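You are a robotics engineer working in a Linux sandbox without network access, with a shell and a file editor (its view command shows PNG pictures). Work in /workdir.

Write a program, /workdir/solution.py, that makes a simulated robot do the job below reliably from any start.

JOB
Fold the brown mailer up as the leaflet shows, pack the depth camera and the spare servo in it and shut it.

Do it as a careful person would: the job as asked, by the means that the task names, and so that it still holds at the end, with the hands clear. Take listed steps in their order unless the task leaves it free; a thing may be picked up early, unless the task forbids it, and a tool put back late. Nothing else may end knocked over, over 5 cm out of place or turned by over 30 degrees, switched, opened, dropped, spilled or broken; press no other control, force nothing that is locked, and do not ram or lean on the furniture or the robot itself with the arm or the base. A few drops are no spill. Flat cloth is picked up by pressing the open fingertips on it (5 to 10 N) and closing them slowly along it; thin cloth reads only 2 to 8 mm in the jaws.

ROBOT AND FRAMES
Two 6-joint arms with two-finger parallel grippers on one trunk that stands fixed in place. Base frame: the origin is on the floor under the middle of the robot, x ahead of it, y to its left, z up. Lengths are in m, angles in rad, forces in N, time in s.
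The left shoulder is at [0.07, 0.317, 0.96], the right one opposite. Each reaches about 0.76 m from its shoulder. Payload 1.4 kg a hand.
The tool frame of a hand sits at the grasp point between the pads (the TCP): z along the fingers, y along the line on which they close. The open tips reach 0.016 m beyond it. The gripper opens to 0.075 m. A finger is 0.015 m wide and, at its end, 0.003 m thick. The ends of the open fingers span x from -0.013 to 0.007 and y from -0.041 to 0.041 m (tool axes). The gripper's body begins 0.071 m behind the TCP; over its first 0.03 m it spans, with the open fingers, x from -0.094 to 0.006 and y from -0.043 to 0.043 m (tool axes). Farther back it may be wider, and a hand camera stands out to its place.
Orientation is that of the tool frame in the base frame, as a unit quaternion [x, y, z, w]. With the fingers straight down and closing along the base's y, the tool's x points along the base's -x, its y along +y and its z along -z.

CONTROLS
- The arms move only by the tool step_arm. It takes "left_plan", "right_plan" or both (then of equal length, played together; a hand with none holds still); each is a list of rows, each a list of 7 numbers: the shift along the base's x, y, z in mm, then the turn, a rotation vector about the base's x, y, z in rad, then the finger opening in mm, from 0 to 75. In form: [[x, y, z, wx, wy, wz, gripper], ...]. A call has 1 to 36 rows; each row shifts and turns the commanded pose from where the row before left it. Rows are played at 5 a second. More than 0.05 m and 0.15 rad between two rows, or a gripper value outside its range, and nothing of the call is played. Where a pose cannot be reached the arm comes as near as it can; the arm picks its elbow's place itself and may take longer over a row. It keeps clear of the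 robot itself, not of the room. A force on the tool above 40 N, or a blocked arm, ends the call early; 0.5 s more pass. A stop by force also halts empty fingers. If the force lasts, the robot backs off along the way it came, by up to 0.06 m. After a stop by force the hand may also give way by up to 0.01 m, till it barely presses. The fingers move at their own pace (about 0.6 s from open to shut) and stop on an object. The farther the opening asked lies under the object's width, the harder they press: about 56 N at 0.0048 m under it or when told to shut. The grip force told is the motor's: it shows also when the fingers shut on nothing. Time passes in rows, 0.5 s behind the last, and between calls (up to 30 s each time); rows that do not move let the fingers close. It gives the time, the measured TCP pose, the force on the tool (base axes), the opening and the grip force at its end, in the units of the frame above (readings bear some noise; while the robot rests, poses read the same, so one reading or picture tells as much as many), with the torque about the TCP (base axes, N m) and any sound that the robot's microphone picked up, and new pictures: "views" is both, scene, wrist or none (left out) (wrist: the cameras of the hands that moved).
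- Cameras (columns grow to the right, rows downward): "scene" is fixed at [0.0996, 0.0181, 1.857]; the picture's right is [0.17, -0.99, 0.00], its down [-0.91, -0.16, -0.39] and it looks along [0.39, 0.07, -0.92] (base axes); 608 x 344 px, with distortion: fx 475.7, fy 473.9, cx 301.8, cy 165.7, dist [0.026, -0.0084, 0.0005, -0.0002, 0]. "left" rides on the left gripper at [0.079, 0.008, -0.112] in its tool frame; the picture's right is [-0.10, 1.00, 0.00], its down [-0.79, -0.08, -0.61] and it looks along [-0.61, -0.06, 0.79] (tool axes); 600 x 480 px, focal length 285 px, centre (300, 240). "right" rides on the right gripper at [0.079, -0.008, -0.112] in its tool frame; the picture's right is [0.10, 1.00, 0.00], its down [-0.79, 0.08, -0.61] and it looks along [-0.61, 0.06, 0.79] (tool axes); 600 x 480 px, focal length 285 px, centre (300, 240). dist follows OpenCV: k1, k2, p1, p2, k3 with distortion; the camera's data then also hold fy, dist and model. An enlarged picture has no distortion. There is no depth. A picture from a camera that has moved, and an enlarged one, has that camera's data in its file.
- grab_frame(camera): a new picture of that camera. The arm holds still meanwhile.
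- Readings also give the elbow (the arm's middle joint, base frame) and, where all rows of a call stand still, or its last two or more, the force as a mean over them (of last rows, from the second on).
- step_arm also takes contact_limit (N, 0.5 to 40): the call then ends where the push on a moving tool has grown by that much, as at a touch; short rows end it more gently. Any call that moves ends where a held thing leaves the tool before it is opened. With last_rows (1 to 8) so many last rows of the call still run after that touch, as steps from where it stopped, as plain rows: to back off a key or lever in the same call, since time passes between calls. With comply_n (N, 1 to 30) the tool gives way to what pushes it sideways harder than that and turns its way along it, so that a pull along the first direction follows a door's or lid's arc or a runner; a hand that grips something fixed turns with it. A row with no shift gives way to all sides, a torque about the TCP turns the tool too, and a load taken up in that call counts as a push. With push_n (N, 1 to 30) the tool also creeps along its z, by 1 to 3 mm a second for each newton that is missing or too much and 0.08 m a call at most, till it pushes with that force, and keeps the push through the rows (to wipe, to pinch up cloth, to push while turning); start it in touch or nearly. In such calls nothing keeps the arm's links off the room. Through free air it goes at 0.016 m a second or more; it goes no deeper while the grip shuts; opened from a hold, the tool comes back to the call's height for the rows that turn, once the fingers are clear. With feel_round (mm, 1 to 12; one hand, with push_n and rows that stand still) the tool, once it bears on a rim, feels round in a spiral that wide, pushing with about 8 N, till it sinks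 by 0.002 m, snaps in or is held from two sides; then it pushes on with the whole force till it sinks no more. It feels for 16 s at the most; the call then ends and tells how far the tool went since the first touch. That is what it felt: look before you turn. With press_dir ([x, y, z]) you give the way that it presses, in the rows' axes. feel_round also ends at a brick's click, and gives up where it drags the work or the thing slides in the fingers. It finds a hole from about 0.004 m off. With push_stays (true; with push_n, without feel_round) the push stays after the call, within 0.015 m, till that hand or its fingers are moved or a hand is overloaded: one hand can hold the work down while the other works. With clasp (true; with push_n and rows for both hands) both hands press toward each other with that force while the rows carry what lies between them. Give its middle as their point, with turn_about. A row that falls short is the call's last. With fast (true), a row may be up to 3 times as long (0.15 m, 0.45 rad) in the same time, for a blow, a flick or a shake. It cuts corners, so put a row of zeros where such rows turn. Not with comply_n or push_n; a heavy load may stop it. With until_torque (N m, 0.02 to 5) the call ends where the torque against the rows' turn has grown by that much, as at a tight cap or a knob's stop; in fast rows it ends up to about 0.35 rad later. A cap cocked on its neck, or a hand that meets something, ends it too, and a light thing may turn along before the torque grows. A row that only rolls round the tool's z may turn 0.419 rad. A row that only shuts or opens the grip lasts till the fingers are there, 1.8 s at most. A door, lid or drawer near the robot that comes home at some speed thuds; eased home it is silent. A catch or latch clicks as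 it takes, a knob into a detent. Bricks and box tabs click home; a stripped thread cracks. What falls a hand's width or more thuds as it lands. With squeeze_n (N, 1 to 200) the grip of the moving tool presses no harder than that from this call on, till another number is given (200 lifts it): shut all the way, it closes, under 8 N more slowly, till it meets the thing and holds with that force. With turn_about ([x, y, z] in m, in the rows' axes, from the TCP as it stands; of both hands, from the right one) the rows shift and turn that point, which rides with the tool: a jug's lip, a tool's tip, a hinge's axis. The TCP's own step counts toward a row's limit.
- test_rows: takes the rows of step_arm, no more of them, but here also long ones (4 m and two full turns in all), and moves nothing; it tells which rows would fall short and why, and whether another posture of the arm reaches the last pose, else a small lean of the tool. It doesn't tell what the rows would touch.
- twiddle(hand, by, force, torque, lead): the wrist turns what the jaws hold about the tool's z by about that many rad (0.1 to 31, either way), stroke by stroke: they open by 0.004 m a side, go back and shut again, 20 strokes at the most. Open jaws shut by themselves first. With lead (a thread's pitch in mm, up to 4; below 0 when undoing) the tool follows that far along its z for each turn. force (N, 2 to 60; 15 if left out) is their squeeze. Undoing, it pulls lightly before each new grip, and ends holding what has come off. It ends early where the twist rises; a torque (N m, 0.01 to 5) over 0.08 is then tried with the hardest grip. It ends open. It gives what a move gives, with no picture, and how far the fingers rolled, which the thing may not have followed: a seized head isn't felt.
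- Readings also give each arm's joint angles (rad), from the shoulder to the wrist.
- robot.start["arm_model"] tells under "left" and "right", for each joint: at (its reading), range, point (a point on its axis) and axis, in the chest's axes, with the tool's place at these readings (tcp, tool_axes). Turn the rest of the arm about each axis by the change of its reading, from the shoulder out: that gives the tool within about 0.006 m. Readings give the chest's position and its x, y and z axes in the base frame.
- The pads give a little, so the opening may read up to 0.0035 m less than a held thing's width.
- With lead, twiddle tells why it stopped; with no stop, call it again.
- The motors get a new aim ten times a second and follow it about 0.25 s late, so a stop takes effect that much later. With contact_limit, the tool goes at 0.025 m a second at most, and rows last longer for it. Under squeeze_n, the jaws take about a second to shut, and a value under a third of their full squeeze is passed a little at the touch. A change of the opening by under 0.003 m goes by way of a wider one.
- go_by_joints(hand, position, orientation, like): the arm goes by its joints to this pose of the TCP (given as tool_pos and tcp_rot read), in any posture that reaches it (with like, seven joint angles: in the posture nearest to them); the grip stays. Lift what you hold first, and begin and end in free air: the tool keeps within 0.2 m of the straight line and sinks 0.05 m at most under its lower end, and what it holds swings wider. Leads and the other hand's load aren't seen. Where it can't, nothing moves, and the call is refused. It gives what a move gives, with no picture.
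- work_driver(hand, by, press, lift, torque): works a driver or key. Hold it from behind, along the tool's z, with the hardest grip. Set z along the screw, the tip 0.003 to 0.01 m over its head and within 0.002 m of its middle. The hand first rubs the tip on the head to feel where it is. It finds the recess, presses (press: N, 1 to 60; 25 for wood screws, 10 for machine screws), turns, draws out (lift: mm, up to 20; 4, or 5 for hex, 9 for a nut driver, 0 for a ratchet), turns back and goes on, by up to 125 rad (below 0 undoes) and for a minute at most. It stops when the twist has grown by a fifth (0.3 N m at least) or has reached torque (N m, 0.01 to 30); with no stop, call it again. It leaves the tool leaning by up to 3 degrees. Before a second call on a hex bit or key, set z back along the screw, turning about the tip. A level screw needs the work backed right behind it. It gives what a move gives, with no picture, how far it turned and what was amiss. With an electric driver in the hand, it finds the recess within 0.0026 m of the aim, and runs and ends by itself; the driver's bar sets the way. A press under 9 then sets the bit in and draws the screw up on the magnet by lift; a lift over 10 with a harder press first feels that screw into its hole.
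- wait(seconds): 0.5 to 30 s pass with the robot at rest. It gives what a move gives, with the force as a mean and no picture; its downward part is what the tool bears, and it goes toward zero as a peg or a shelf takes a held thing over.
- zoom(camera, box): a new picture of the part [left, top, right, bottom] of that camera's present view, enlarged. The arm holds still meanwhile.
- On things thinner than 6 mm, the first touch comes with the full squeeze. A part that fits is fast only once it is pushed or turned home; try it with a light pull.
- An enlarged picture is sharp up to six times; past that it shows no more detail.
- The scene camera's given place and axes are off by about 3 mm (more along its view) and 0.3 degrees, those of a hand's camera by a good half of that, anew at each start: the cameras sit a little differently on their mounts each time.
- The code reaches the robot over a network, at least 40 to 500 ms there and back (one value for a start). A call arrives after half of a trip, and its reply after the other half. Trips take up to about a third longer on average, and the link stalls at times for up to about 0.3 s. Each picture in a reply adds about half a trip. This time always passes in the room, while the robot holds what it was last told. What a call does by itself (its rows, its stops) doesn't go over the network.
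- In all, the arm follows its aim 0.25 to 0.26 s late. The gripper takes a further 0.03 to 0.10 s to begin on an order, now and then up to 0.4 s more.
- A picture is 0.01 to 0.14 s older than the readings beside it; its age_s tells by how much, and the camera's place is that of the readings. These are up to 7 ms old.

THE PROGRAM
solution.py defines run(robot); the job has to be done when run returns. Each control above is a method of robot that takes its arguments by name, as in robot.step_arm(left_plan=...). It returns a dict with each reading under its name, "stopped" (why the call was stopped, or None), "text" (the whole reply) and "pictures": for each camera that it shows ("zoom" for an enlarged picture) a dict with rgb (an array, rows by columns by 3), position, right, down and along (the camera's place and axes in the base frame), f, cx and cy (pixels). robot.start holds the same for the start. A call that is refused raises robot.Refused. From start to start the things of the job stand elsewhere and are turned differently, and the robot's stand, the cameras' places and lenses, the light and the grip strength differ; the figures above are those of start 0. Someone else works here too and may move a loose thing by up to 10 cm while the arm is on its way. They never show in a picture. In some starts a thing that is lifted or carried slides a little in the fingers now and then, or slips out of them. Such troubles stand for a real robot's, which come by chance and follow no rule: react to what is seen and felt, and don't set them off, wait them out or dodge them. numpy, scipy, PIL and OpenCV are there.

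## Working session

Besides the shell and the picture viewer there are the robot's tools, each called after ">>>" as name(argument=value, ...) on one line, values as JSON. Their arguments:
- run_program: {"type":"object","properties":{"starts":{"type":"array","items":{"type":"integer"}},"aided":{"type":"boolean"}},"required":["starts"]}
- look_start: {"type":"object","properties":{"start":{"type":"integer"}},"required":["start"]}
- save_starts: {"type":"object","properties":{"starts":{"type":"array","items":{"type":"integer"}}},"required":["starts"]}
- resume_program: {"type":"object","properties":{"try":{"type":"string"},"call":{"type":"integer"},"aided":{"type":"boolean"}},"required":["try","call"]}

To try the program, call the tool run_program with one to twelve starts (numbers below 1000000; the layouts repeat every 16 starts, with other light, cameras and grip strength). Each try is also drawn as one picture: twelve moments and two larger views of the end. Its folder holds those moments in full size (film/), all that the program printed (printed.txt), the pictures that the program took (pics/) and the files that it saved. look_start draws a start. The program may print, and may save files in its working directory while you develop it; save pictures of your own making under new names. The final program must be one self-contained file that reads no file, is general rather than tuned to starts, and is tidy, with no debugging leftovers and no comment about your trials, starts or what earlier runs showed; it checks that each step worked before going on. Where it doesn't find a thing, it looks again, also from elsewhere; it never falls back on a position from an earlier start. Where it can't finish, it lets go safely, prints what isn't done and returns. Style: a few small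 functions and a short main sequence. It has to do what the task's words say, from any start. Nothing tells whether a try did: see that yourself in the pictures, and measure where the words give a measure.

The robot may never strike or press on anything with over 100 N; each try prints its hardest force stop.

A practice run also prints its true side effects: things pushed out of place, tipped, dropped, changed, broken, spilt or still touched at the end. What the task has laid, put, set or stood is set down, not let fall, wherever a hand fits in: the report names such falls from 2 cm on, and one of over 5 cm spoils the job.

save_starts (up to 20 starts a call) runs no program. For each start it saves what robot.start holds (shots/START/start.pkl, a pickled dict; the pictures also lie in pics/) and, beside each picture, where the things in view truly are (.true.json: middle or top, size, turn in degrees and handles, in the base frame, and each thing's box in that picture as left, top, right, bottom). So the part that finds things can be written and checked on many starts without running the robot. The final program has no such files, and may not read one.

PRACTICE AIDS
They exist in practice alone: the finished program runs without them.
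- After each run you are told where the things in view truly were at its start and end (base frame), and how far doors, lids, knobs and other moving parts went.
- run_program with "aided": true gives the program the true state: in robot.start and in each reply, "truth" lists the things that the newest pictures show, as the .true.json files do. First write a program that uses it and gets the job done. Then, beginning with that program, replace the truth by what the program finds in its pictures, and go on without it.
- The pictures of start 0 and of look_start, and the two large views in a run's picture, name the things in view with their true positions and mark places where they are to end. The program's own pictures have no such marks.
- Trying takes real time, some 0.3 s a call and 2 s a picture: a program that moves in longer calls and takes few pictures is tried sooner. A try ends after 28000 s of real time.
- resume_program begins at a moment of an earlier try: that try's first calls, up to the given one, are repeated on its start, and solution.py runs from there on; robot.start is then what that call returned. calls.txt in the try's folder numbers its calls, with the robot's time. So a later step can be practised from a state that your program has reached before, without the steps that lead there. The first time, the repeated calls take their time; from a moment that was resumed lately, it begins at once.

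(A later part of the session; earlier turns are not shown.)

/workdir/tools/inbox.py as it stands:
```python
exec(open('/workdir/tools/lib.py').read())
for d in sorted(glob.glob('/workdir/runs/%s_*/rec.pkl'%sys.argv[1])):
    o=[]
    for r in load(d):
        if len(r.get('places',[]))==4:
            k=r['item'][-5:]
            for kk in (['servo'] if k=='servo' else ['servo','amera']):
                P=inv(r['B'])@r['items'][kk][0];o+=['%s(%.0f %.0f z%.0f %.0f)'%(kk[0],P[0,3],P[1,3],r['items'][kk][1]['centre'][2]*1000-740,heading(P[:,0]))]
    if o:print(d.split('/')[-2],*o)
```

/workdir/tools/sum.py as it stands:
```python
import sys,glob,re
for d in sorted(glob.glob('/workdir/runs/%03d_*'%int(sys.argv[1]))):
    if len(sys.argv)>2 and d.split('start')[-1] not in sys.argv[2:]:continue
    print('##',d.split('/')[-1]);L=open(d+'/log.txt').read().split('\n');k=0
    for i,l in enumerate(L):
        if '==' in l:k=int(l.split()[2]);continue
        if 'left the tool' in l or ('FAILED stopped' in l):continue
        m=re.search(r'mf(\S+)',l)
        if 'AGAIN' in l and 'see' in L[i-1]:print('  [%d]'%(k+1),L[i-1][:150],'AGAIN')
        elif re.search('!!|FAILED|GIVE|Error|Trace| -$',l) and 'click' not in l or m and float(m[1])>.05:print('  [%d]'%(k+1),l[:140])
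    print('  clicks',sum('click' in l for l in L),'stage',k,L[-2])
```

>>> run_program(starts=[28,60,66,55,56,59,82,71], aided=true)

```text
start 28: the program ran to its end; ended at 1176 s after 496 calls; force stops 0; side effects: none; picture: runs/064_start28/film.png
truly, at the start (base frame, m): brown mailer middle [0.265, -0.025, 0.741], turned -59.0 degrees; depth camera middle [0.25, -0.295, 0.749], turned 146.0 degrees; brown mailer inside top [0.268, -0.023, 0.743], turned -59.0 degrees; spare servo middle [0.403, 0.331, 0.75], turned -124.0 degrees; brown mailer right outer wall middle [0.323, -0.123, 0.741], turned to -0.0 degrees (shut 90.0, open 0.0); brown mailer left back ear middle [0.281, 0.104, 0.741], turned to 0.0 degrees (shut 90.0, open 0.0); brown mailer right wall top middle [0.34, -0.152, 0.741], turned to -0.0 degrees (shut 90.0, open 0.0); brown mailer left lid wing middle [0.356, 0.139, 0.741], turned to 0.0 degrees (shut 90.0, open 0.0); brown mailer right front ear middle [0.248, -0.154, 0.741], turned to -0.0 degrees (shut 90.0, open 0.0); brown mailer right inner wall middle [0.357, -0.18, 0.741], turned to -0.0 degrees (shut 90.0, open 0.0); brown mailer back wall middle [0.335, 0.017, 0.741], turned to -0.0 degrees (shut 90.0, open 0.0); brown mailer right back ear middle [0.386, -0.072, 0.741], turned to 0.0 degrees (shut 90.0, open 0.0); brown mailer lid middle [0.404, 0.058, 0.741], turned to -0.0 degrees (shut 90.0, open 0.0); brown mailer left outer wall middle [0.206, 0.073, 0.741], turned to -0.0 degrees (shut 90.0, open 0.0); brown mailer left wall top middle [0.189, 0.102, 0.741], turned to -0.0 degrees (shut 90.0, open 0.0); brown mailer front wall middle [0.195, -0.067, 0.741], turned to 0.0 degrees (shut 90.0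, open 0.0)
truly, at the end (base frame, m): brown mailer middle [0.4, 0.011, 0.741], turned -142.0 degrees; brown mailer left wall top middle [0.464, 0.059, 0.802], turned to 92.0 degrees (shut 90.0, open 0.0); brown mailer left front ear middle [0.444, 0.085, 0.773], turned to 89.4 degrees (shut 90.0, open 0.0); brown mailer right wall top middle [0.337, -0.038, 0.802], turned to 91.9 degrees (shut 90.0, open 0.0); brown mailer front wall middle [0.367, 0.054, 0.772], turned to 84.4 degrees (shut 90.0, open 0.0); brown mailer tuck flap middle [0.37, 0.05, 0.773], turned to 89.1 degrees (shut 90.0, open 0.0); brown mailer left lid wing middle [0.458, 0.054, 0.779], turned to 89.0 degrees (shut 90.0, open 0.0); brown mailer right lid wing middle [0.344, -0.033, 0.779], turned to 91.8 degrees (shut 90.0, open 0.0); brown mailer left outer wall middle [0.466, 0.062, 0.772], turned to 89.5 degrees (shut 90.0, open 0.0); brown mailer left inner wall middle [0.461, 0.057, 0.773], turned to 87.3 degrees (shut 90.0, open 0.0); brown mailer back wall middle [0.431, -0.03, 0.772], turned to 91.3 degrees (shut 90.0, open 0.0); brown mailer right outer wall middle [0.334, -0.04, 0.772], turned to 89.5 degrees (shut 90.0, open 0.0); brown mailer right inner wall middle [0.34, -0.036, 0.773], turned to 87.4 degrees (shut 90.0, open 0.0); brown mailer lid middle [0.4, 0.01, 0.801], turned to 90.3 degrees (shut 90.0, open 0.0); leaflet middle [0.723, 0.073, 0.873], turned -94.0 degrees; duct tape middle [0.715, -0.4, 0.764], turned -90.0 degrees
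truly, parts that move: brown mailer right outer wall turns from 90 (shut) to 0 (open) degrees: -0 at the start, -0 to 91.2 on the way, 89.5 at the end; brown mailer left back ear turns from 90 (shut) to 0 (open) degrees: 0 at the start, -11.6 to 160.2 on the way, 89.5 at the end; brown mailer right wall top turns from 90 (shut) to 0 (open) degrees: -0 at the start, -0.1 to 97.8 on the way, 91.9 at the end; brown mailer left lid wing turns from 90 (shut) to 0 (open) degrees: 0 at the start, -0.4 to 156.2 on the way, 89 at the end; brown mailer right front ear turns from 90 (shut) to 0 (open) degrees: -0 at the start, -32.6 to 171.7 on the way, 89.4 at the end; brown mailer right inner wall turns from 90 (shut) to 0 (open) degrees: -0 at the start, -0 to 110 on the way, 87.4 at the end; brown mailer back wall turns from 90 (shut) to 0 (open) degrees: -0 at the start, -0.1 to 141.8 on the way, 91.3 at the end; brown mailer right back ear turns from 90 (shut) to 0 (open) degrees: 0 at the start, -11.6 to 156.8 on the way, 89.5 at the end
The mailer is folded, packed and shut.

start 60: the program ran to its end; ended at 1232 s after 508 calls; force stops 0; side effects: none; picture: runs/064_start60/film.png
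truly, at the start (base frame, m): brown mailer middle [0.265, -0.025, 0.741], turned -59.0 degrees; depth camera middle [0.25, -0.295, 0.749], turned 146.0 degrees; brown mailer inside top [0.268, -0.023, 0.743], turned -59.0 degrees; spare servo middle [0.403, 0.331, 0.75], turned -124.0 degrees; brown mailer right outer wall middle [0.323, -0.123, 0.741], turned to -0.0 degrees (shut 90.0, open 0.0); brown mailer right wall top middle [0.34, -0.152, 0.741], turned to -0.0 degrees (shut 90.0, open 0.0); brown mailer right inner wall middle [0.357, -0.18, 0.741], turned to -0.0 degrees (shut 90.0, open 0.0); brown mailer right front ear middle [0.248, -0.154, 0.741], turned to -0.0 degrees (shut 90.0, open 0.0); brown mailer right back ear middle [0.386, -0.072, 0.741], turned to 0.0 degrees (shut 90.0, open 0.0); brown mailer left back ear middle [0.281, 0.104, 0.741], turned to 0.0 degrees (shut 90.0, open 0.0); brown mailer left lid wing middle [0.356, 0.139, 0.741], turned to 0.0 degrees (shut 90.0, open 0.0); brown mailer front wall middle [0.195, -0.067, 0.741], turned to 0.0 degrees (shut 90.0, open 0.0); brown mailer back wall middle [0.335, 0.017, 0.741], turned to -0.0 degrees (shut 90.0, open 0.0); brown mailer left outer wall middle [0.206, 0.073, 0.741], turned to -0.0 degrees (shut 90.0, open 0.0); brown mailer lid middle [0.404, 0.058, 0.741], turned to -0.0 degrees (shut 90.0, open 0.0); brown mailer left wall top middle [0.189, 0.102, 0.741], turned to -0.0 degrees (shut 90.0, open 0.0)
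truly, at the end (base frame, m): brown mailer middle [0.397, 0.012, 0.741], turned -143.0 degrees; brown mailer left wall top middle [0.462, 0.06, 0.802], turned to 91.7 degrees (shut 90.0, open 0.0); brown mailer left front ear middle [0.444, 0.084, 0.772], turned to 89.4 degrees (shut 90.0, open 0.0); brown mailer right wall top middle [0.333, -0.036, 0.802], turned to 91.6 degrees (shut 90.0, open 0.0); brown mailer front wall middle [0.366, 0.055, 0.772], turned to 86.8 degrees (shut 90.0, open 0.0); brown mailer tuck flap middle [0.368, 0.051, 0.771], turned to 88.1 degrees (shut 90.0, open 0.0); brown mailer left lid wing middle [0.456, 0.054, 0.778], turned to 89.0 degrees (shut 90.0, open 0.0); brown mailer right lid wing middle [0.342, -0.031, 0.778], turned to 94.1 degrees (shut 90.0, open 0.0); brown mailer left outer wall middle [0.465, 0.062, 0.772], turned to 89.5 degrees (shut 90.0, open 0.0); brown mailer back wall middle [0.428, -0.029, 0.772], turned to 91.3 degrees (shut 90.0, open 0.0); brown mailer left inner wall middle [0.459, 0.058, 0.773], turned to 87.6 degrees (shut 90.0, open 0.0); brown mailer right outer wall middle [0.33, -0.038, 0.772], turned to 89.5 degrees (shut 90.0, open 0.0); brown mailer lid middle [0.398, 0.012, 0.8], turned to 91.4 degrees (shut 90.0, open 0.0); brown mailer right inner wall middle [0.336, -0.033, 0.773], turned to 87.7 degrees (shut 90.0, open 0.0); leaflet middle [0.723, 0.074, 0.873], turned -94.0 degrees; duct tape middle [0.715, -0.4, 0.764], turned -90.0 degrees
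truly, parts that move: brown mailer right outer wall turns from 90 (shut) to 0 (open) degrees: -0 at the start, -0 to 91.4 on the way, 89.5 at the end; brown mailer right wall top turns from 90 (shut) to 0 (open) degrees: -0 at the start, -0.1 to 97.9 on the way, 91.6 at the end; brown mailer right inner wall turns from 90 (shut) to 0 (open) degrees: -0 at the start, -0 to 111.8 on the way, 87.7 at the end; brown mailer right front ear turns from 90 (shut) to 0 (open) degrees: -0 at the start, -27.9 to 170.1 on the way, 89.4 at the end; brown mailer right back ear turns from 90 (shut) to 0 (open) degrees: 0 at the start, -11.4 to 159.7 on the way, 89.5 at the end; brown mailer left back ear turns from 90 (shut) to 0 (open) degrees: 0 at the start, -11.4 to 158.7 on the way, 89.5 at the end; brown mailer left lid wing turns from 90 (shut) to 0 (open) degrees: 0 at the start, -0.5 to 155.8 on the way, 89 at the end; brown mailer front wall turns from 90 (shut) to 0 (open) degrees: 0 at the start, 0 to 147.1 on the way, 86.8 at the end
The mailer is folded, packed and shut.

start 66: the program ran to its end; ended at 1305 s after 532 calls; force stops 0; side effects: none; picture: runs/064_start66/film.png
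truly, at the start (base frame, m): brown mailer middle [0.5, 0.041, 0.741], turned -155.0 degrees; depth camera middle [0.718, -0.337, 0.749], turned -6.0 degrees; brown mailer inside top [0.502, 0.037, 0.743], turned -155.0 degrees; spare servo middle [0.423, 0.268, 0.75], turned 74.0 degrees; brown mailer right front ear middle [0.373, 0.07, 0.741], turned to -0.0 degrees (shut 90.0, open 0.0); brown mailer right wall top middle [0.366, -0.022, 0.741], turned to -0.0 degrees (shut 90.0, open 0.0); brown mailer right outer wall middle [0.397, -0.007, 0.741], turned to -0.0 degrees (shut 90.0, open 0.0); brown mailer right inner wall middle [0.337, -0.036, 0.741], turned to -0.0 degrees (shut 90.0, open 0.0); brown mailer front wall middle [0.466, 0.115, 0.741], turned to 0.0 degrees (shut 90.0, open 0.0); brown mailer right back ear middle [0.442, -0.075, 0.741], turned to 0.0 degrees (shut 90.0, open 0.0); brown mailer left front ear middle [0.559, 0.157, 0.741], turned to -0.0 degrees (shut 90.0, open 0.0); brown mailer back wall middle [0.535, -0.033, 0.741], turned to -0.0 degrees (shut 90.0, open 0.0); brown mailer left outer wall middle [0.604, 0.089, 0.741], turned to -0.0 degrees (shut 90.0, open 0.0); brown mailer right lid wing middle [0.484, -0.146, 0.741], turned to 0.0 degrees (shut 90.0, open 0.0); brown mailer left wall top middle [0.634, 0.104, 0.741], turned to -0.0 degrees (shut 90.0, open 0.0); brown mailer left back ear middle [0.627, 0.012, 0.741], turned to 0.0 degrees (shut 90.0, open 0.0)
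truly, at the end (base frame, m): brown mailer right wall top middle [0.381, -0.035, 0.802], turned to 91.6 degrees (shut 90.0, open 0.0); brown mailer left wall top middle [0.512, 0.058, 0.802], turned to 91.6 degrees (shut 90.0, open 0.0); brown mailer left front ear middle [0.495, 0.083, 0.771], turned to 89.4 degrees (shut 90.0, open 0.0); brown mailer tuck flap middle [0.418, 0.052, 0.774], turned to 90.1 degrees (shut 90.0, open 0.0); brown mailer front wall middle [0.416, 0.055, 0.772], turned to 87.7 degrees (shut 90.0, open 0.0); brown mailer right lid wing middle [0.389, -0.03, 0.78], turned to 90.8 degrees (shut 90.0, open 0.0); brown mailer right outer wall middle [0.379, -0.037, 0.772], turned to 89.5 degrees (shut 90.0, open 0.0); brown mailer right inner wall middle [0.384, -0.032, 0.773], turned to 87.7 degrees (shut 90.0, open 0.0); brown mailer left lid wing middle [0.506, 0.053, 0.78], turned to 89.0 degrees (shut 90.0, open 0.0); brown mailer lid middle [0.447, 0.012, 0.802], turned to 89.4 degrees (shut 90.0, open 0.0); brown mailer back wall middle [0.476, -0.03, 0.772], turned to 91.3 degrees (shut 90.0, open 0.0); brown mailer left outer wall middle [0.515, 0.06, 0.772], turned to 89.5 degrees (shut 90.0, open 0.0); brown mailer left inner wall middle [0.509, 0.056, 0.773], turned to 87.7 degrees (shut 90.0, open 0.0)
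truly, parts that move: brown mailer right front ear turns from 90 (shut) to 0 (open) degrees: -0 at the start, -25.1 to 164.2 on the way, 89.4 at the end; brown mailer right wall top turns from 90 (shut) to 0 (open) degrees: -0 at the start, -0 to 97.4 on the way, 91.6 at the end; brown mailer right outer wall turns from 90 (shut) to 0 (open) degrees: -0 at the start, -1.4 to 91.3 on the way, 89.5 at the end; brown mailer right inner wall turns from 90 (shut) to 0 (open) degrees: -0 at the start, -0 to 110.9 on the way, 87.7 at the end; brown mailer front wall turns from 90 (shut) to 0 (open) degrees: 0 at the start, 0 to 145.6 on the way, 87.7 at the end; brown mailer right back ear turns from 90 (shut) to 0 (open) degrees: 0 at the start, -10.7 to 161.1 on the way, 89.5 at the end; brown mailer left front ear turns from 90 (shut) to 0 (open) degrees: -0 at the start, -25.1 to 169.1 on the way, 89.4 at the end; brown mailer back wall turns from 90 (shut) to 0 (open) degrees: -0 at the start, -0.1 to 141.3 on the way, 91.3 at the end
The mailer is folded, packed and shut.

start 55: the program ran to its end; ended at 1411 s after 543 calls; force stops 0; side effects: none; picture: runs/064_start55/film.png
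truly, at the start (base frame, m): brown mailer middle [0.373, 0.109, 0.741], turned -85.0 degrees; depth camera middle [0.331, -0.229, 0.749], turned -71.0 degrees; brown mailer inside top [0.377, 0.11, 0.743], turned -85.0 degrees; spare servo middle [0.356, 0.376, 0.75], turned 146.0 degrees; brown mailer right front ear middle [0.302, 0.0, 0.741], turned to -0.0 degrees (shut 90.0, open 0.0); brown mailer right outer wall middle [0.383, -0.004, 0.741], turned to -0.0 degrees (shut 90.0, open 0.0); brown mailer right wall top middle [0.386, -0.038, 0.741], turned to -0.0 degrees (shut 90.0, open 0.0); brown mailer front wall middle [0.292, 0.102, 0.741], turned to 0.0 degrees (shut 90.0, open 0.0); brown mailer right inner wall middle [0.389, -0.071, 0.741], turned to -0.0 degrees (shut 90.0, open 0.0); brown mailer right back ear middle [0.462, 0.014, 0.741], turned to 0.0 degrees (shut 90.0, open 0.0); brown mailer left front ear middle [0.284, 0.204, 0.741], turned to -0.0 degrees (shut 90.0, open 0.0); brown mailer back wall middle [0.455, 0.117, 0.741], turned to -0.0 degrees (shut 90.0, open 0.0); brown mailer left outer wall middle [0.363, 0.223, 0.741], turned to -0.0 degrees (shut 90.0, open 0.0); brown mailer right lid wing middle [0.543, 0.03, 0.741], turned to 0.0 degrees (shut 90.0, open 0.0); brown mailer left wall top middle [0.36, 0.257, 0.741], turned to -0.0 degrees (shut 90.0, open 0.0); brown mailer left back ear middle [0.444, 0.219, 0.741], turned to 0.0 degrees (shut 90.0, open 0.0)
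truly, at the end (base frame, m): brown mailer right wall top middle [0.325, -0.035, 0.803], turned to 89.1 degrees (shut 90.0, open 0.0); brown mailer left wall top middle [0.454, 0.06, 0.803], turned to 89.1 degrees (shut 90.0, open 0.0); brown mailer left front ear middle [0.436, 0.085, 0.772], turned to 89.4 degrees (shut 90.0, open 0.0); brown mailer right lid wing middle [0.334, -0.03, 0.778], turned to 94.4 degrees (shut 90.0, open 0.0); brown mailer back wall middle [0.42, -0.028, 0.772], turned to 91.3 degrees (shut 90.0, open 0.0); brown mailer right outer wall middle [0.322, -0.037, 0.772], turned to 89.5 degrees (shut 90.0, open 0.0); brown mailer front wall middle [0.358, 0.055, 0.772], turned to 87.0 degrees (shut 90.0, open 0.0); brown mailer right inner wall middle [0.328, -0.033, 0.773], turned to 90.2 degrees (shut 90.0, open 0.0); brown mailer tuck flap middle [0.36, 0.052, 0.771], turned to 88.2 degrees (shut 90.0, open 0.0); brown mailer lid middle [0.389, 0.012, 0.8], turned to 91.3 degrees (shut 90.0, open 0.0); brown mailer left lid wing middle [0.447, 0.053, 0.778], turned to 94.1 degrees (shut 90.0, open 0.0); brown mailer left outer wall middle [0.457, 0.062, 0.772], turned to 89.5 degrees (shut 90.0, open 0.0); brown mailer left inner wall middle [0.451, 0.058, 0.773], turned to 90.2 degrees (shut 90.0, open 0.0)
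truly, parts that move: brown mailer right front ear turns from 90 (shut) to 0 (open) degrees: -0 at the start, -28.2 to 167.7 on the way, 89.4 at the end; brown mailer right outer wall turns from 90 (shut) to 0 (open) degrees: -0 at the start, -0 to 91.1 on the way, 89.5 at the end; brown mailer right wall top turns from 90 (shut) to 0 (open) degrees: -0 at the start, -0.1 to 98.5 on the way, 89.1 at the end; brown mailer front wall turns from 90 (shut) to 0 (open) degrees: 0 at the start, 0 to 147.2 on the way, 87 at the end; brown mailer right inner wall turns from 90 (shut) to 0 (open) degrees: -0 at the start, -0 to 110.5 on the way, 90.2 at the end; brown mailer right back ear turns from 90 (shut) to 0 (open) degrees: 0 at the start, -8.6 to 158.2 on the way, 89.5 at the end; brown mailer left front ear turns from 90 (shut) to 0 (open) degrees: -0 at the start, -28.2 to 171.4 on the way, 89.4 at the end; brown mailer back wall turns from 90 (shut) to 0 (open) degrees: -0 at the start, -0.3 to 140.5 on the way, 91.3 at the end
The mailer is folded, packed and shut.

start 56: the program ran to its end; ended at 1193 s after 497 calls; force stops 0; side effects: none; picture: runs/064_start56/film.png
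truly, at the start (base frame, m): brown mailer middle [0.409, 0.053, 0.741], turned -66.0 degrees; depth camera middle [0.537, -0.262, 0.749], turned -109.0 degrees; brown mailer inside top [0.413, 0.055, 0.743], turned -66.0 degrees; spare servo middle [0.528, 0.347, 0.75], turned -110.0 degrees; brown mailer left inner wall middle [0.334, 0.218, 0.741], turned to -0.0 degrees (shut 90.0, open 0.0); brown mailer left wall top middle [0.348, 0.188, 0.741], turned to -0.0 degrees (shut 90.0, open 0.0); brown mailer left back ear middle [0.44, 0.18, 0.741], turned to 0.0 degrees (shut 90.0, open 0.0); brown mailer left outer wall middle [0.362, 0.157, 0.741], turned to -0.0 degrees (shut 90.0, open 0.0)
truly, at the end (base frame, m): brown mailer right wall top middle [0.335, -0.03, 0.802], turned to 90.6 degrees (shut 90.0, open 0.0); brown mailer left wall top middle [0.465, 0.063, 0.802], turned to 90.7 degrees (shut 90.0, open 0.0); brown mailer left front ear middle [0.447, 0.088, 0.772], turned to 89.4 degrees (shut 90.0, open 0.0); brown mailer front wall middle [0.369, 0.06, 0.772], turned to 86.6 degrees (shut 90.0, open 0.0); brown mailer right lid wing middle [0.345, -0.025, 0.778], turned to 96.5 degrees (shut 90.0, open 0.0); brown mailer back wall middle [0.43, -0.025, 0.772], turned to 91.2 degrees (shut 90.0, open 0.0); brown mailer tuck flap middle [0.372, 0.056, 0.771], turned to 88.1 degrees (shut 90.0, open 0.0); brown mailer right outer wall middle [0.332, -0.032, 0.772], turned to 89.5 degrees (shut 90.0, open 0.0); brown mailer right inner wall middle [0.338, -0.028, 0.773], turned to 88.7 degrees (shut 90.0, open 0.0); brown mailer left lid wing middle [0.46, 0.058, 0.778], turned to 89.0 degrees (shut 90.0, open 0.0); brown mailer left outer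 wall middle [0.468, 0.065, 0.772], turned to 89.5 degrees (shut 90.0, open 0.0); brown mailer left inner wall middle [0.462, 0.061, 0.773], turned to 88.6 degrees (shut 90.0, open 0.0); brown mailer lid middle [0.4, 0.016, 0.8], turned to 91.4 degrees (shut 90.0, open 0.0)
truly, parts that move: brown mailer left inner wall turns from 90 (shut) to 0 (open) degrees: -0 at the start, -0.1 to 112 on the way, 88.6 at the end; brown mailer left wall top turns from 90 (shut) to 0 (open) degrees: -0 at the start, -0.1 to 97.8 on the way, 90.7 at the end; brown mailer left back ear turns from 90 (shut) to 0 (open) degrees: 0 at the start, -10.6 to 158.1 on the way, 89.5 at the end; brown mailer left outer wall turns from 90 (shut) to 0 (open) degrees: -0 at the start, -0 to 90.7 on the way, 89.5 at the end; brown mailer left front ear turns from 90 (shut) to 0 (open) degrees: -0 at the start, -27.8 to 166.1 on the way, 89.4 at the end; brown mailer right front ear turns from 90 (shut) to 0 (open) degrees: -0 at the start, -27.8 to 166 on the way, 89.4 at the end; brown mailer left lid wing turns from 90 (shut) to 0 (open) degrees: 0 at the start, -0.3 to 154.3 on the way, 89 at the end; brown mailer right inner wall turns from 90 (shut) to 0 (open) degrees: -0 at the start, -0.1 to 112.4 on the way, 88.7 at the end
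The mailer is folded, packed and shut.

start 59: the program ran to its end; ended at 1217 s after 511 calls; force stops 0; side effects: none; picture: runs/064_start59/film.png
truly, at the start (base frame, m): brown mailer middle [0.416, -0.017, 0.741], turned -96.0 degrees; depth camera middle [0.358, -0.314, 0.749], turned -64.0 degrees; brown mailer inside top [0.42, -0.017, 0.743], turned -96.0 degrees; spare servo middle [0.383, 0.296, 0.75], turned 124.0 degrees; brown mailer left inner wall middle [0.436, 0.163, 0.741], turned to -0.0 degrees (shut 90.0, open 0.0); brown mailer left front ear middle [0.347, 0.094, 0.741], turned to -0.0 degrees (shut 90.0, open 0.0); brown mailer left wall top middle [0.432, 0.13, 0.741], turned to -0.0 degrees (shut 90.0, open 0.0); brown mailer right front ear middle [0.325, -0.11, 0.741], turned to -0.0 degrees (shut 90.0, open 0.0); brown mailer left outer wall middle [0.429, 0.097, 0.741], turned to -0.0 degrees (shut 90.0, open 0.0); brown mailer right outer wall middle [0.404, -0.13, 0.741], turned to -0.0 degrees (shut 90.0, open 0.0); brown mailer right wall top middle [0.401, -0.164, 0.741], turned to -0.0 degrees (shut 90.0, open 0.0); brown mailer right inner wall middle [0.397, -0.196, 0.741], turned to -0.0 degrees (shut 90.0, open 0.0); brown mailer front wall middle [0.335, -0.008, 0.741], turned to 0.0 degrees (shut 90.0, open 0.0); brown mailer left back ear middle [0.508, 0.077, 0.741], turned to 0.0 degrees (shut 90.0, open 0.0); brown mailer right back ear middle [0.486, -0.127, 0.741], turned to 0.0 degrees (shut 90.0, open 0.0); brown mailer back wall middle [0.498, -0.025, 0.741], turned to -0.0 degrees (shut 90.0, open 0.0)
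truly, at the end (base frame, m): brown mailer right wall top middle [0.345, -0.038, 0.803], turned to 87.8 degrees (shut 90.0, open 0.0); brown mailer left wall top middle [0.474, 0.057, 0.803], turned to 87.9 degrees (shut 90.0, open 0.0); brown mailer left front ear middle [0.455, 0.082, 0.772], turned to 89.4 degrees (shut 90.0, open 0.0); brown mailer front wall middle [0.377, 0.053, 0.772], turned to 85.2 degrees (shut 90.0, open 0.0); brown mailer right lid wing middle [0.352, -0.034, 0.778], turned to 91.2 degrees (shut 90.0, open 0.0); brown mailer tuck flap middle [0.38, 0.049, 0.772], turned to 88.7 degrees (shut 90.0, open 0.0); brown mailer back wall middle [0.439, -0.032, 0.772], turned to 91.3 degrees (shut 90.0, open 0.0); brown mailer right outer wall middle [0.342, -0.04, 0.772], turned to 89.5 degrees (shut 90.0, open 0.0); brown mailer right inner wall middle [0.348, -0.036, 0.773], turned to 91.5 degrees (shut 90.0, open 0.0); brown mailer left lid wing middle [0.466, 0.05, 0.779], turned to 95.1 degrees (shut 90.0, open 0.0); brown mailer left outer wall middle [0.477, 0.059, 0.772], turned to 89.5 degrees (shut 90.0, open 0.0); brown mailer left inner wall middle [0.471, 0.054, 0.773], turned to 91.5 degrees (shut 90.0, open 0.0); brown mailer lid middle [0.409, 0.009, 0.801], turned to 90.7 degrees (shut 90.0, open 0.0)
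truly, parts that move: brown mailer left inner wall turns from 90 (shut) to 0 (open) degrees: -0 at the start, -0 to 110.4 on the way, 91.5 at the end; brown mailer left front ear turns from 90 (shut) to 0 (open) degrees: -0 at the start, -25 to 164.1 on the way, 89.4 at the end; brown mailer left wall top turns from 90 (shut) to 0 (open) degrees: -0 at the start, -0.1 to 97.6 on the way, 87.9 at the end; brown mailer right front ear turns from 90 (shut) to 0 (open) degrees: -0 at the start, -25 to 168 on the way, 89.4 at the end; brown mailer left outer wall turns from 90 (shut) to 0 (open) degrees: -0 at the start, -0 to 90.8 on the way, 89.5 at the end; brown mailer right outer wall turns from 90 (shut) to 0 (open) degrees: -0 at the start, -0 to 91.5 on the way, 89.5 at the end; brown mailer right wall top turns from 90 (shut) to 0 (open) degrees: -0 at the start, -0.2 to 97.2 on the way, 87.8 at the end; brown mailer right inner wall turns from 90 (shut) to 0 (open) degrees: -0 at the start, -0.1 to 111.7 on the way, 91.5 at the end
The mailer is folded, packed and shut.

start 82: the program ran to its end; ended at 1222 s after 525 calls; force stops 0; side effects: none; picture: runs/064_start82/film.png
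truly, at the start (base frame, m): brown mailer middle [0.5, 0.041, 0.741], turned -155.0 degrees; depth camera middle [0.718, -0.337, 0.749], turned -6.0 degrees; brown mailer inside top [0.502, 0.037, 0.743], turned -155.0 degrees; spare servo middle [0.423, 0.268, 0.75], turned 74.0 degrees
truly, at the end (base frame, m): brown mailer right wall top middle [0.383, -0.038, 0.802], turned to 91.4 degrees (shut 90.0, open 0.0); brown mailer left wall top middle [0.512, 0.058, 0.802], turned to 91.5 degrees (shut 90.0, open 0.0); brown mailer left front ear middle [0.493, 0.083, 0.772], turned to 89.4 degrees (shut 90.0, open 0.0); brown mailer right lid wing middle [0.392, -0.033, 0.778], turned to 95.7 degrees (shut 90.0, open 0.0); brown mailer front wall middle [0.416, 0.053, 0.772], turned to 86.2 degrees (shut 90.0, open 0.0); brown mailer right outer wall middle [0.381, -0.04, 0.772], turned to 89.5 degrees (shut 90.0, open 0.0); brown mailer right inner wall middle [0.386, -0.036, 0.773], turned to 87.9 degrees (shut 90.0, open 0.0); brown mailer tuck flap middle [0.418, 0.049, 0.771], turned to 88.1 degrees (shut 90.0, open 0.0); brown mailer back wall middle [0.478, -0.031, 0.772], turned to 91.3 degrees (shut 90.0, open 0.0); brown mailer left lid wing middle [0.506, 0.052, 0.778], turned to 89.0 degrees (shut 90.0, open 0.0); brown mailer lid middle [0.448, 0.01, 0.8], turned to 91.4 degrees (shut 90.0, open 0.0); brown mailer left outer wall middle [0.515, 0.06, 0.772], turned to 89.5 degrees (shut 90.0, open 0.0); brown mailer left inner wall middle [0.509, 0.056, 0.773], turned to 87.8 degrees (shut 90.0, open 0.0)
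truly, parts that move: brown mailer right front ear turns from 90 (shut) to 0 (open) degrees: -0 at the start, -22.4 to 165.9 on the way, 89.4 at the end; brown mailer right lid wing turns from 90 (shut) to 0 (open) degrees: 0 at the start, -0.1 to 163.9 on the way, 95.7 at the end; brown mailer front wall turns from 90 (shut) to 0 (open) degrees: 0 at the start, 0 to 144.6 on the way, 86.2 at the end; brown mailer right back ear turns from 90 (shut) to 0 (open) degrees: 0 at the start, -12.6 to 160 on the way, 89.5 at the end; brown mailer right inner wall turns from 90 (shut) to 0 (open) degrees: -0 at the start, -0 to 111.1 on the way, 87.9 at the end; brown mailer right wall top turns from 90 (shut) to 0 (open) degrees: -0 at the start, -0 to 94.9 on the way, 91.4 at the end; brown mailer left front ear turns from 90 (shut) to 0 (open) degrees: -0 at the start, -22.4 to 168.6 on the way, 89.4 at the end; brown mailer right outer wall turns from 90 (shut) to 0 (open) degrees: -0 at the start, -1.5 to 91.7 on the way, 89.5 at the end
The mailer is folded, packed and shut.

start 71: the program ran to its end; ended at 1291 s after 562 calls; force stops 1, the hardest at 40 N; side effects: none; picture: runs/064_start71/film.png
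truly, at the start (base frame, m): brown mailer middle [0.373, 0.109, 0.741], turned -85.0 degrees; depth camera middle [0.331, -0.229, 0.749], turned -71.0 degrees; brown mailer inside top [0.377, 0.11, 0.743], turned -85.0 degrees; spare servo middle [0.356, 0.376, 0.75], turned 146.0 degrees; brown mailer right front ear middle [0.302, 0.0, 0.741], turned to -0.0 degrees (shut 90.0, open 0.0); brown mailer right outer wall middle [0.383, -0.004, 0.741], turned to -0.0 degrees (shut 90.0, open 0.0); brown mailer right wall top middle [0.386, -0.038, 0.741], turned to -0.0 degrees (shut 90.0, open 0.0); brown mailer left front ear middle [0.284, 0.204, 0.741], turned to -0.0 degrees (shut 90.0, open 0.0); brown mailer right inner wall middle [0.389, -0.071, 0.741], turned to -0.0 degrees (shut 90.0, open 0.0); brown mailer left wall top middle [0.36, 0.257, 0.741], turned to -0.0 degrees (shut 90.0, open 0.0); brown mailer left inner wall middle [0.357, 0.289, 0.741], turned to -0.0 degrees (shut 90.0, open 0.0); brown mailer front wall middle [0.292, 0.102, 0.741], turned to 0.0 degrees (shut 90.0, open 0.0); brown mailer left outer wall middle [0.363, 0.223, 0.741], turned to -0.0 degrees (shut 90.0, open 0.0); brown mailer left back ear middle [0.444, 0.219, 0.741], turned to 0.0 degrees (shut 90.0, open 0.0); brown mailer right back ear middle [0.462, 0.014, 0.741], turned to 0.0 degrees (shut 90.0, open 0.0); brown mailer back wall middle [0.455, 0.117, 0.741], turned to -0.0 degrees (shut 90.0, open 0.0)
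truly, at the end (base frame, m): brown mailer right wall top middle [0.331, -0.034, 0.803], turned to 89.9 degrees (shut 90.0, open 0.0); brown mailer left wall top middle [0.457, 0.064, 0.803], turned to 90.0 degrees (shut 90.0, open 0.0); brown mailer left front ear middle [0.438, 0.089, 0.772], turned to 89.4 degrees (shut 90.0, open 0.0); brown mailer front wall middle [0.361, 0.058, 0.772], turned to 85.3 degrees (shut 90.0, open 0.0); brown mailer right lid wing middle [0.339, -0.029, 0.778], turned to 94.1 degrees (shut 90.0, open 0.0); brown mailer tuck flap middle [0.364, 0.054, 0.771], turned to 88.1 degrees (shut 90.0, open 0.0); brown mailer back wall middle [0.425, -0.025, 0.772], turned to 91.3 degrees (shut 90.0, open 0.0); brown mailer left lid wing middle [0.449, 0.056, 0.778], turned to 98.4 degrees (shut 90.0, open 0.0); brown mailer right outer wall middle [0.328, -0.036, 0.772], turned to 89.5 degrees (shut 90.0, open 0.0); brown mailer right inner wall middle [0.334, -0.032, 0.773], turned to 89.4 degrees (shut 90.0, open 0.0); brown mailer left outer wall middle [0.46, 0.066, 0.772], turned to 89.5 degrees (shut 90.0, open 0.0); brown mailer left inner wall middle [0.454, 0.062, 0.773], turned to 89.3 degrees (shut 90.0, open 0.0); brown mailer lid middle [0.394, 0.015, 0.8], turned to 91.4 degrees (shut 90.0, open 0.0)
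truly, parts that move: brown mailer right front ear turns from 90 (shut) to 0 (open) degrees: -0 at the start, -25.4 to 167.6 on the way, 89.4 at the end; brown mailer right outer wall turns from 90 (shut) to 0 (open) degrees: -0 at the start, -0 to 91.6 on the way, 89.5 at the end; brown mailer right wall top turns from 90 (shut) to 0 (open) degrees: -0 at the start, -0.1 to 93.9 on the way, 89.9 at the end; brown mailer left front ear turns from 90 (shut) to 0 (open) degrees: -0 at the start, -25.4 to 168.9 on the way, 89.4 at the end; brown mailer right inner wall turns from 90 (shut) to 0 (open) degrees: -0 at the start, -0 to 109.8 on the way, 89.4 at the end; brown mailer left wall top turns from 90 (shut) to 0 (open) degrees: -0 at the start, -0.1 to 97.3 on the way, 90 at the end; brown mailer left inner wall turns from 90 (shut) to 0 (open) degrees: -0 at the start, -0.1 to 110.9 on the way, 89.3 at the end; brown mailer front wall turns from 90 (shut) to 0 (open) degrees: 0 at the start, 0 to 145.7 on the way, 85.3 at the end
The mailer is folded, packed and shut.
```

```bash
cd /workdir; python3 tools/sum.py 64 | cut -c1-150 | head -60; python3 tools/inbox.py 064
```

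```text
## 064_start28
  clicks 2 stage 17 end t=1176
## 064_start55
  clicks 2 stage 17 end t=1410
## 064_start56
  clicks 2 stage 17 end t=1193
## 064_start59
  clicks 2 stage 17 end t=1217
## 064_start60
  [3] 150  see (383 -76 -4) e(-3 1 -0) mf0.01 flap=5/7 AGAIN
  clicks 2 stage 17 end t=1232
## 064_start66
  [12] 380 FAILED the servo is not in the hand
  clicks 2 stage 17 end t=1304
## 064_start71
  [1] 90 !! stopped in row 19 (left hand): the force on the tool passed its limit at 40 N (the readings are from after the stop); the commanded po
  [2] 152  see (387 -90 -3) e(3 -2 -0) mf0.01 F=4/1 AGAIN
  [14] 484  see (380 -45 -73) e(4 -2 -1) mf0.00 Lw=84/86 Lt=83/92 Li=97/87 Rt=83/93 Ri=97/86 AGAIN
  clicks 2 stage 17 end t=1291
## 064_start82
  [3] 146  see (437 73 -177) e(7 4 1) mf0.01 flap=4/4 AGAIN
  clicks 2 stage 17 end t=1222
064_start28 s(-22 30 z13 88) s(-24 28 z13 87) a(12 -16 z12 0)
064_start55 s(-25 30 z13 90) s(-26 29 z13 91) a(14 -16 z12 -177)
064_start56 s(-25 31 z13 87) s(-25 30 z13 88) a(13 -18 z12 1)
064_start59 s(-25 31 z13 89) s(-25 30 z13 88) a(15 -16 z12 -179)
064_start60 s(-24 30 z13 90) s(-25 28 z13 88) a(13 -16 z12 2)
064_start66 s(-27 29 z13 91) s(-29 26 z13 90) a(17 -17 z12 -179)
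064_start71 s(-25 29 z13 89) s(-26 28 z13 89) a(12 -16 z12 -179)
064_start82 s(-27 29 z13 91) s(-28 26 z13 89) a(17 -16 z12 179)
```

```bash
cd /workdir && wc -l src/* && cat tools/build.py
```

```text
   88 src/a_math.py
  212 src/b_arm.py
  124 src/c_model.py
  270 src/d_vision.py
  161 src/e_hands.py
  173 src/f_items.py
   99 src/f_layout.py
  180 src/g_steps.py
   85 src/h_close.py
  112 src/i_main.py
  115 src/y_dev.py
 1619 total
#!/usr/bin/env python3
"""build.py final | build.py UNTIL TRIES [RUN_START:STAGE ...]"""
import sys,glob,pickle,os
os.chdir('/workdir');fin=sys.argv[1]=='final'
src=''.join(open(f).read() for f in sorted(glob.glob('src/[a-%s]_*.py'%('x' if fin else 'y'))))
if not fin:
    src+='\nUNTIL=%s;TRIES=%s\n'%tuple(sys.argv[1:3]);R=[]
    if os.path.exists('exp/patch.py'):src+=open('exp/patch.py').read();print('WITH PATCH')
    for a in sys.argv[3:]:
        r,s,k=map(int,a.replace(':','_').split('_'));run='%03d_start%d'%(r,s);b=pickle.load(open('runs/'+run+'/ck.pkl','rb'))[k]
        print('resume',run,'call',pickle.loads(b)['n']);R+=[b.hex()]
    src+=f'RESUME={R!r}\n'
compile(src,'s','exec');open('solution.py','w').write(src)
```

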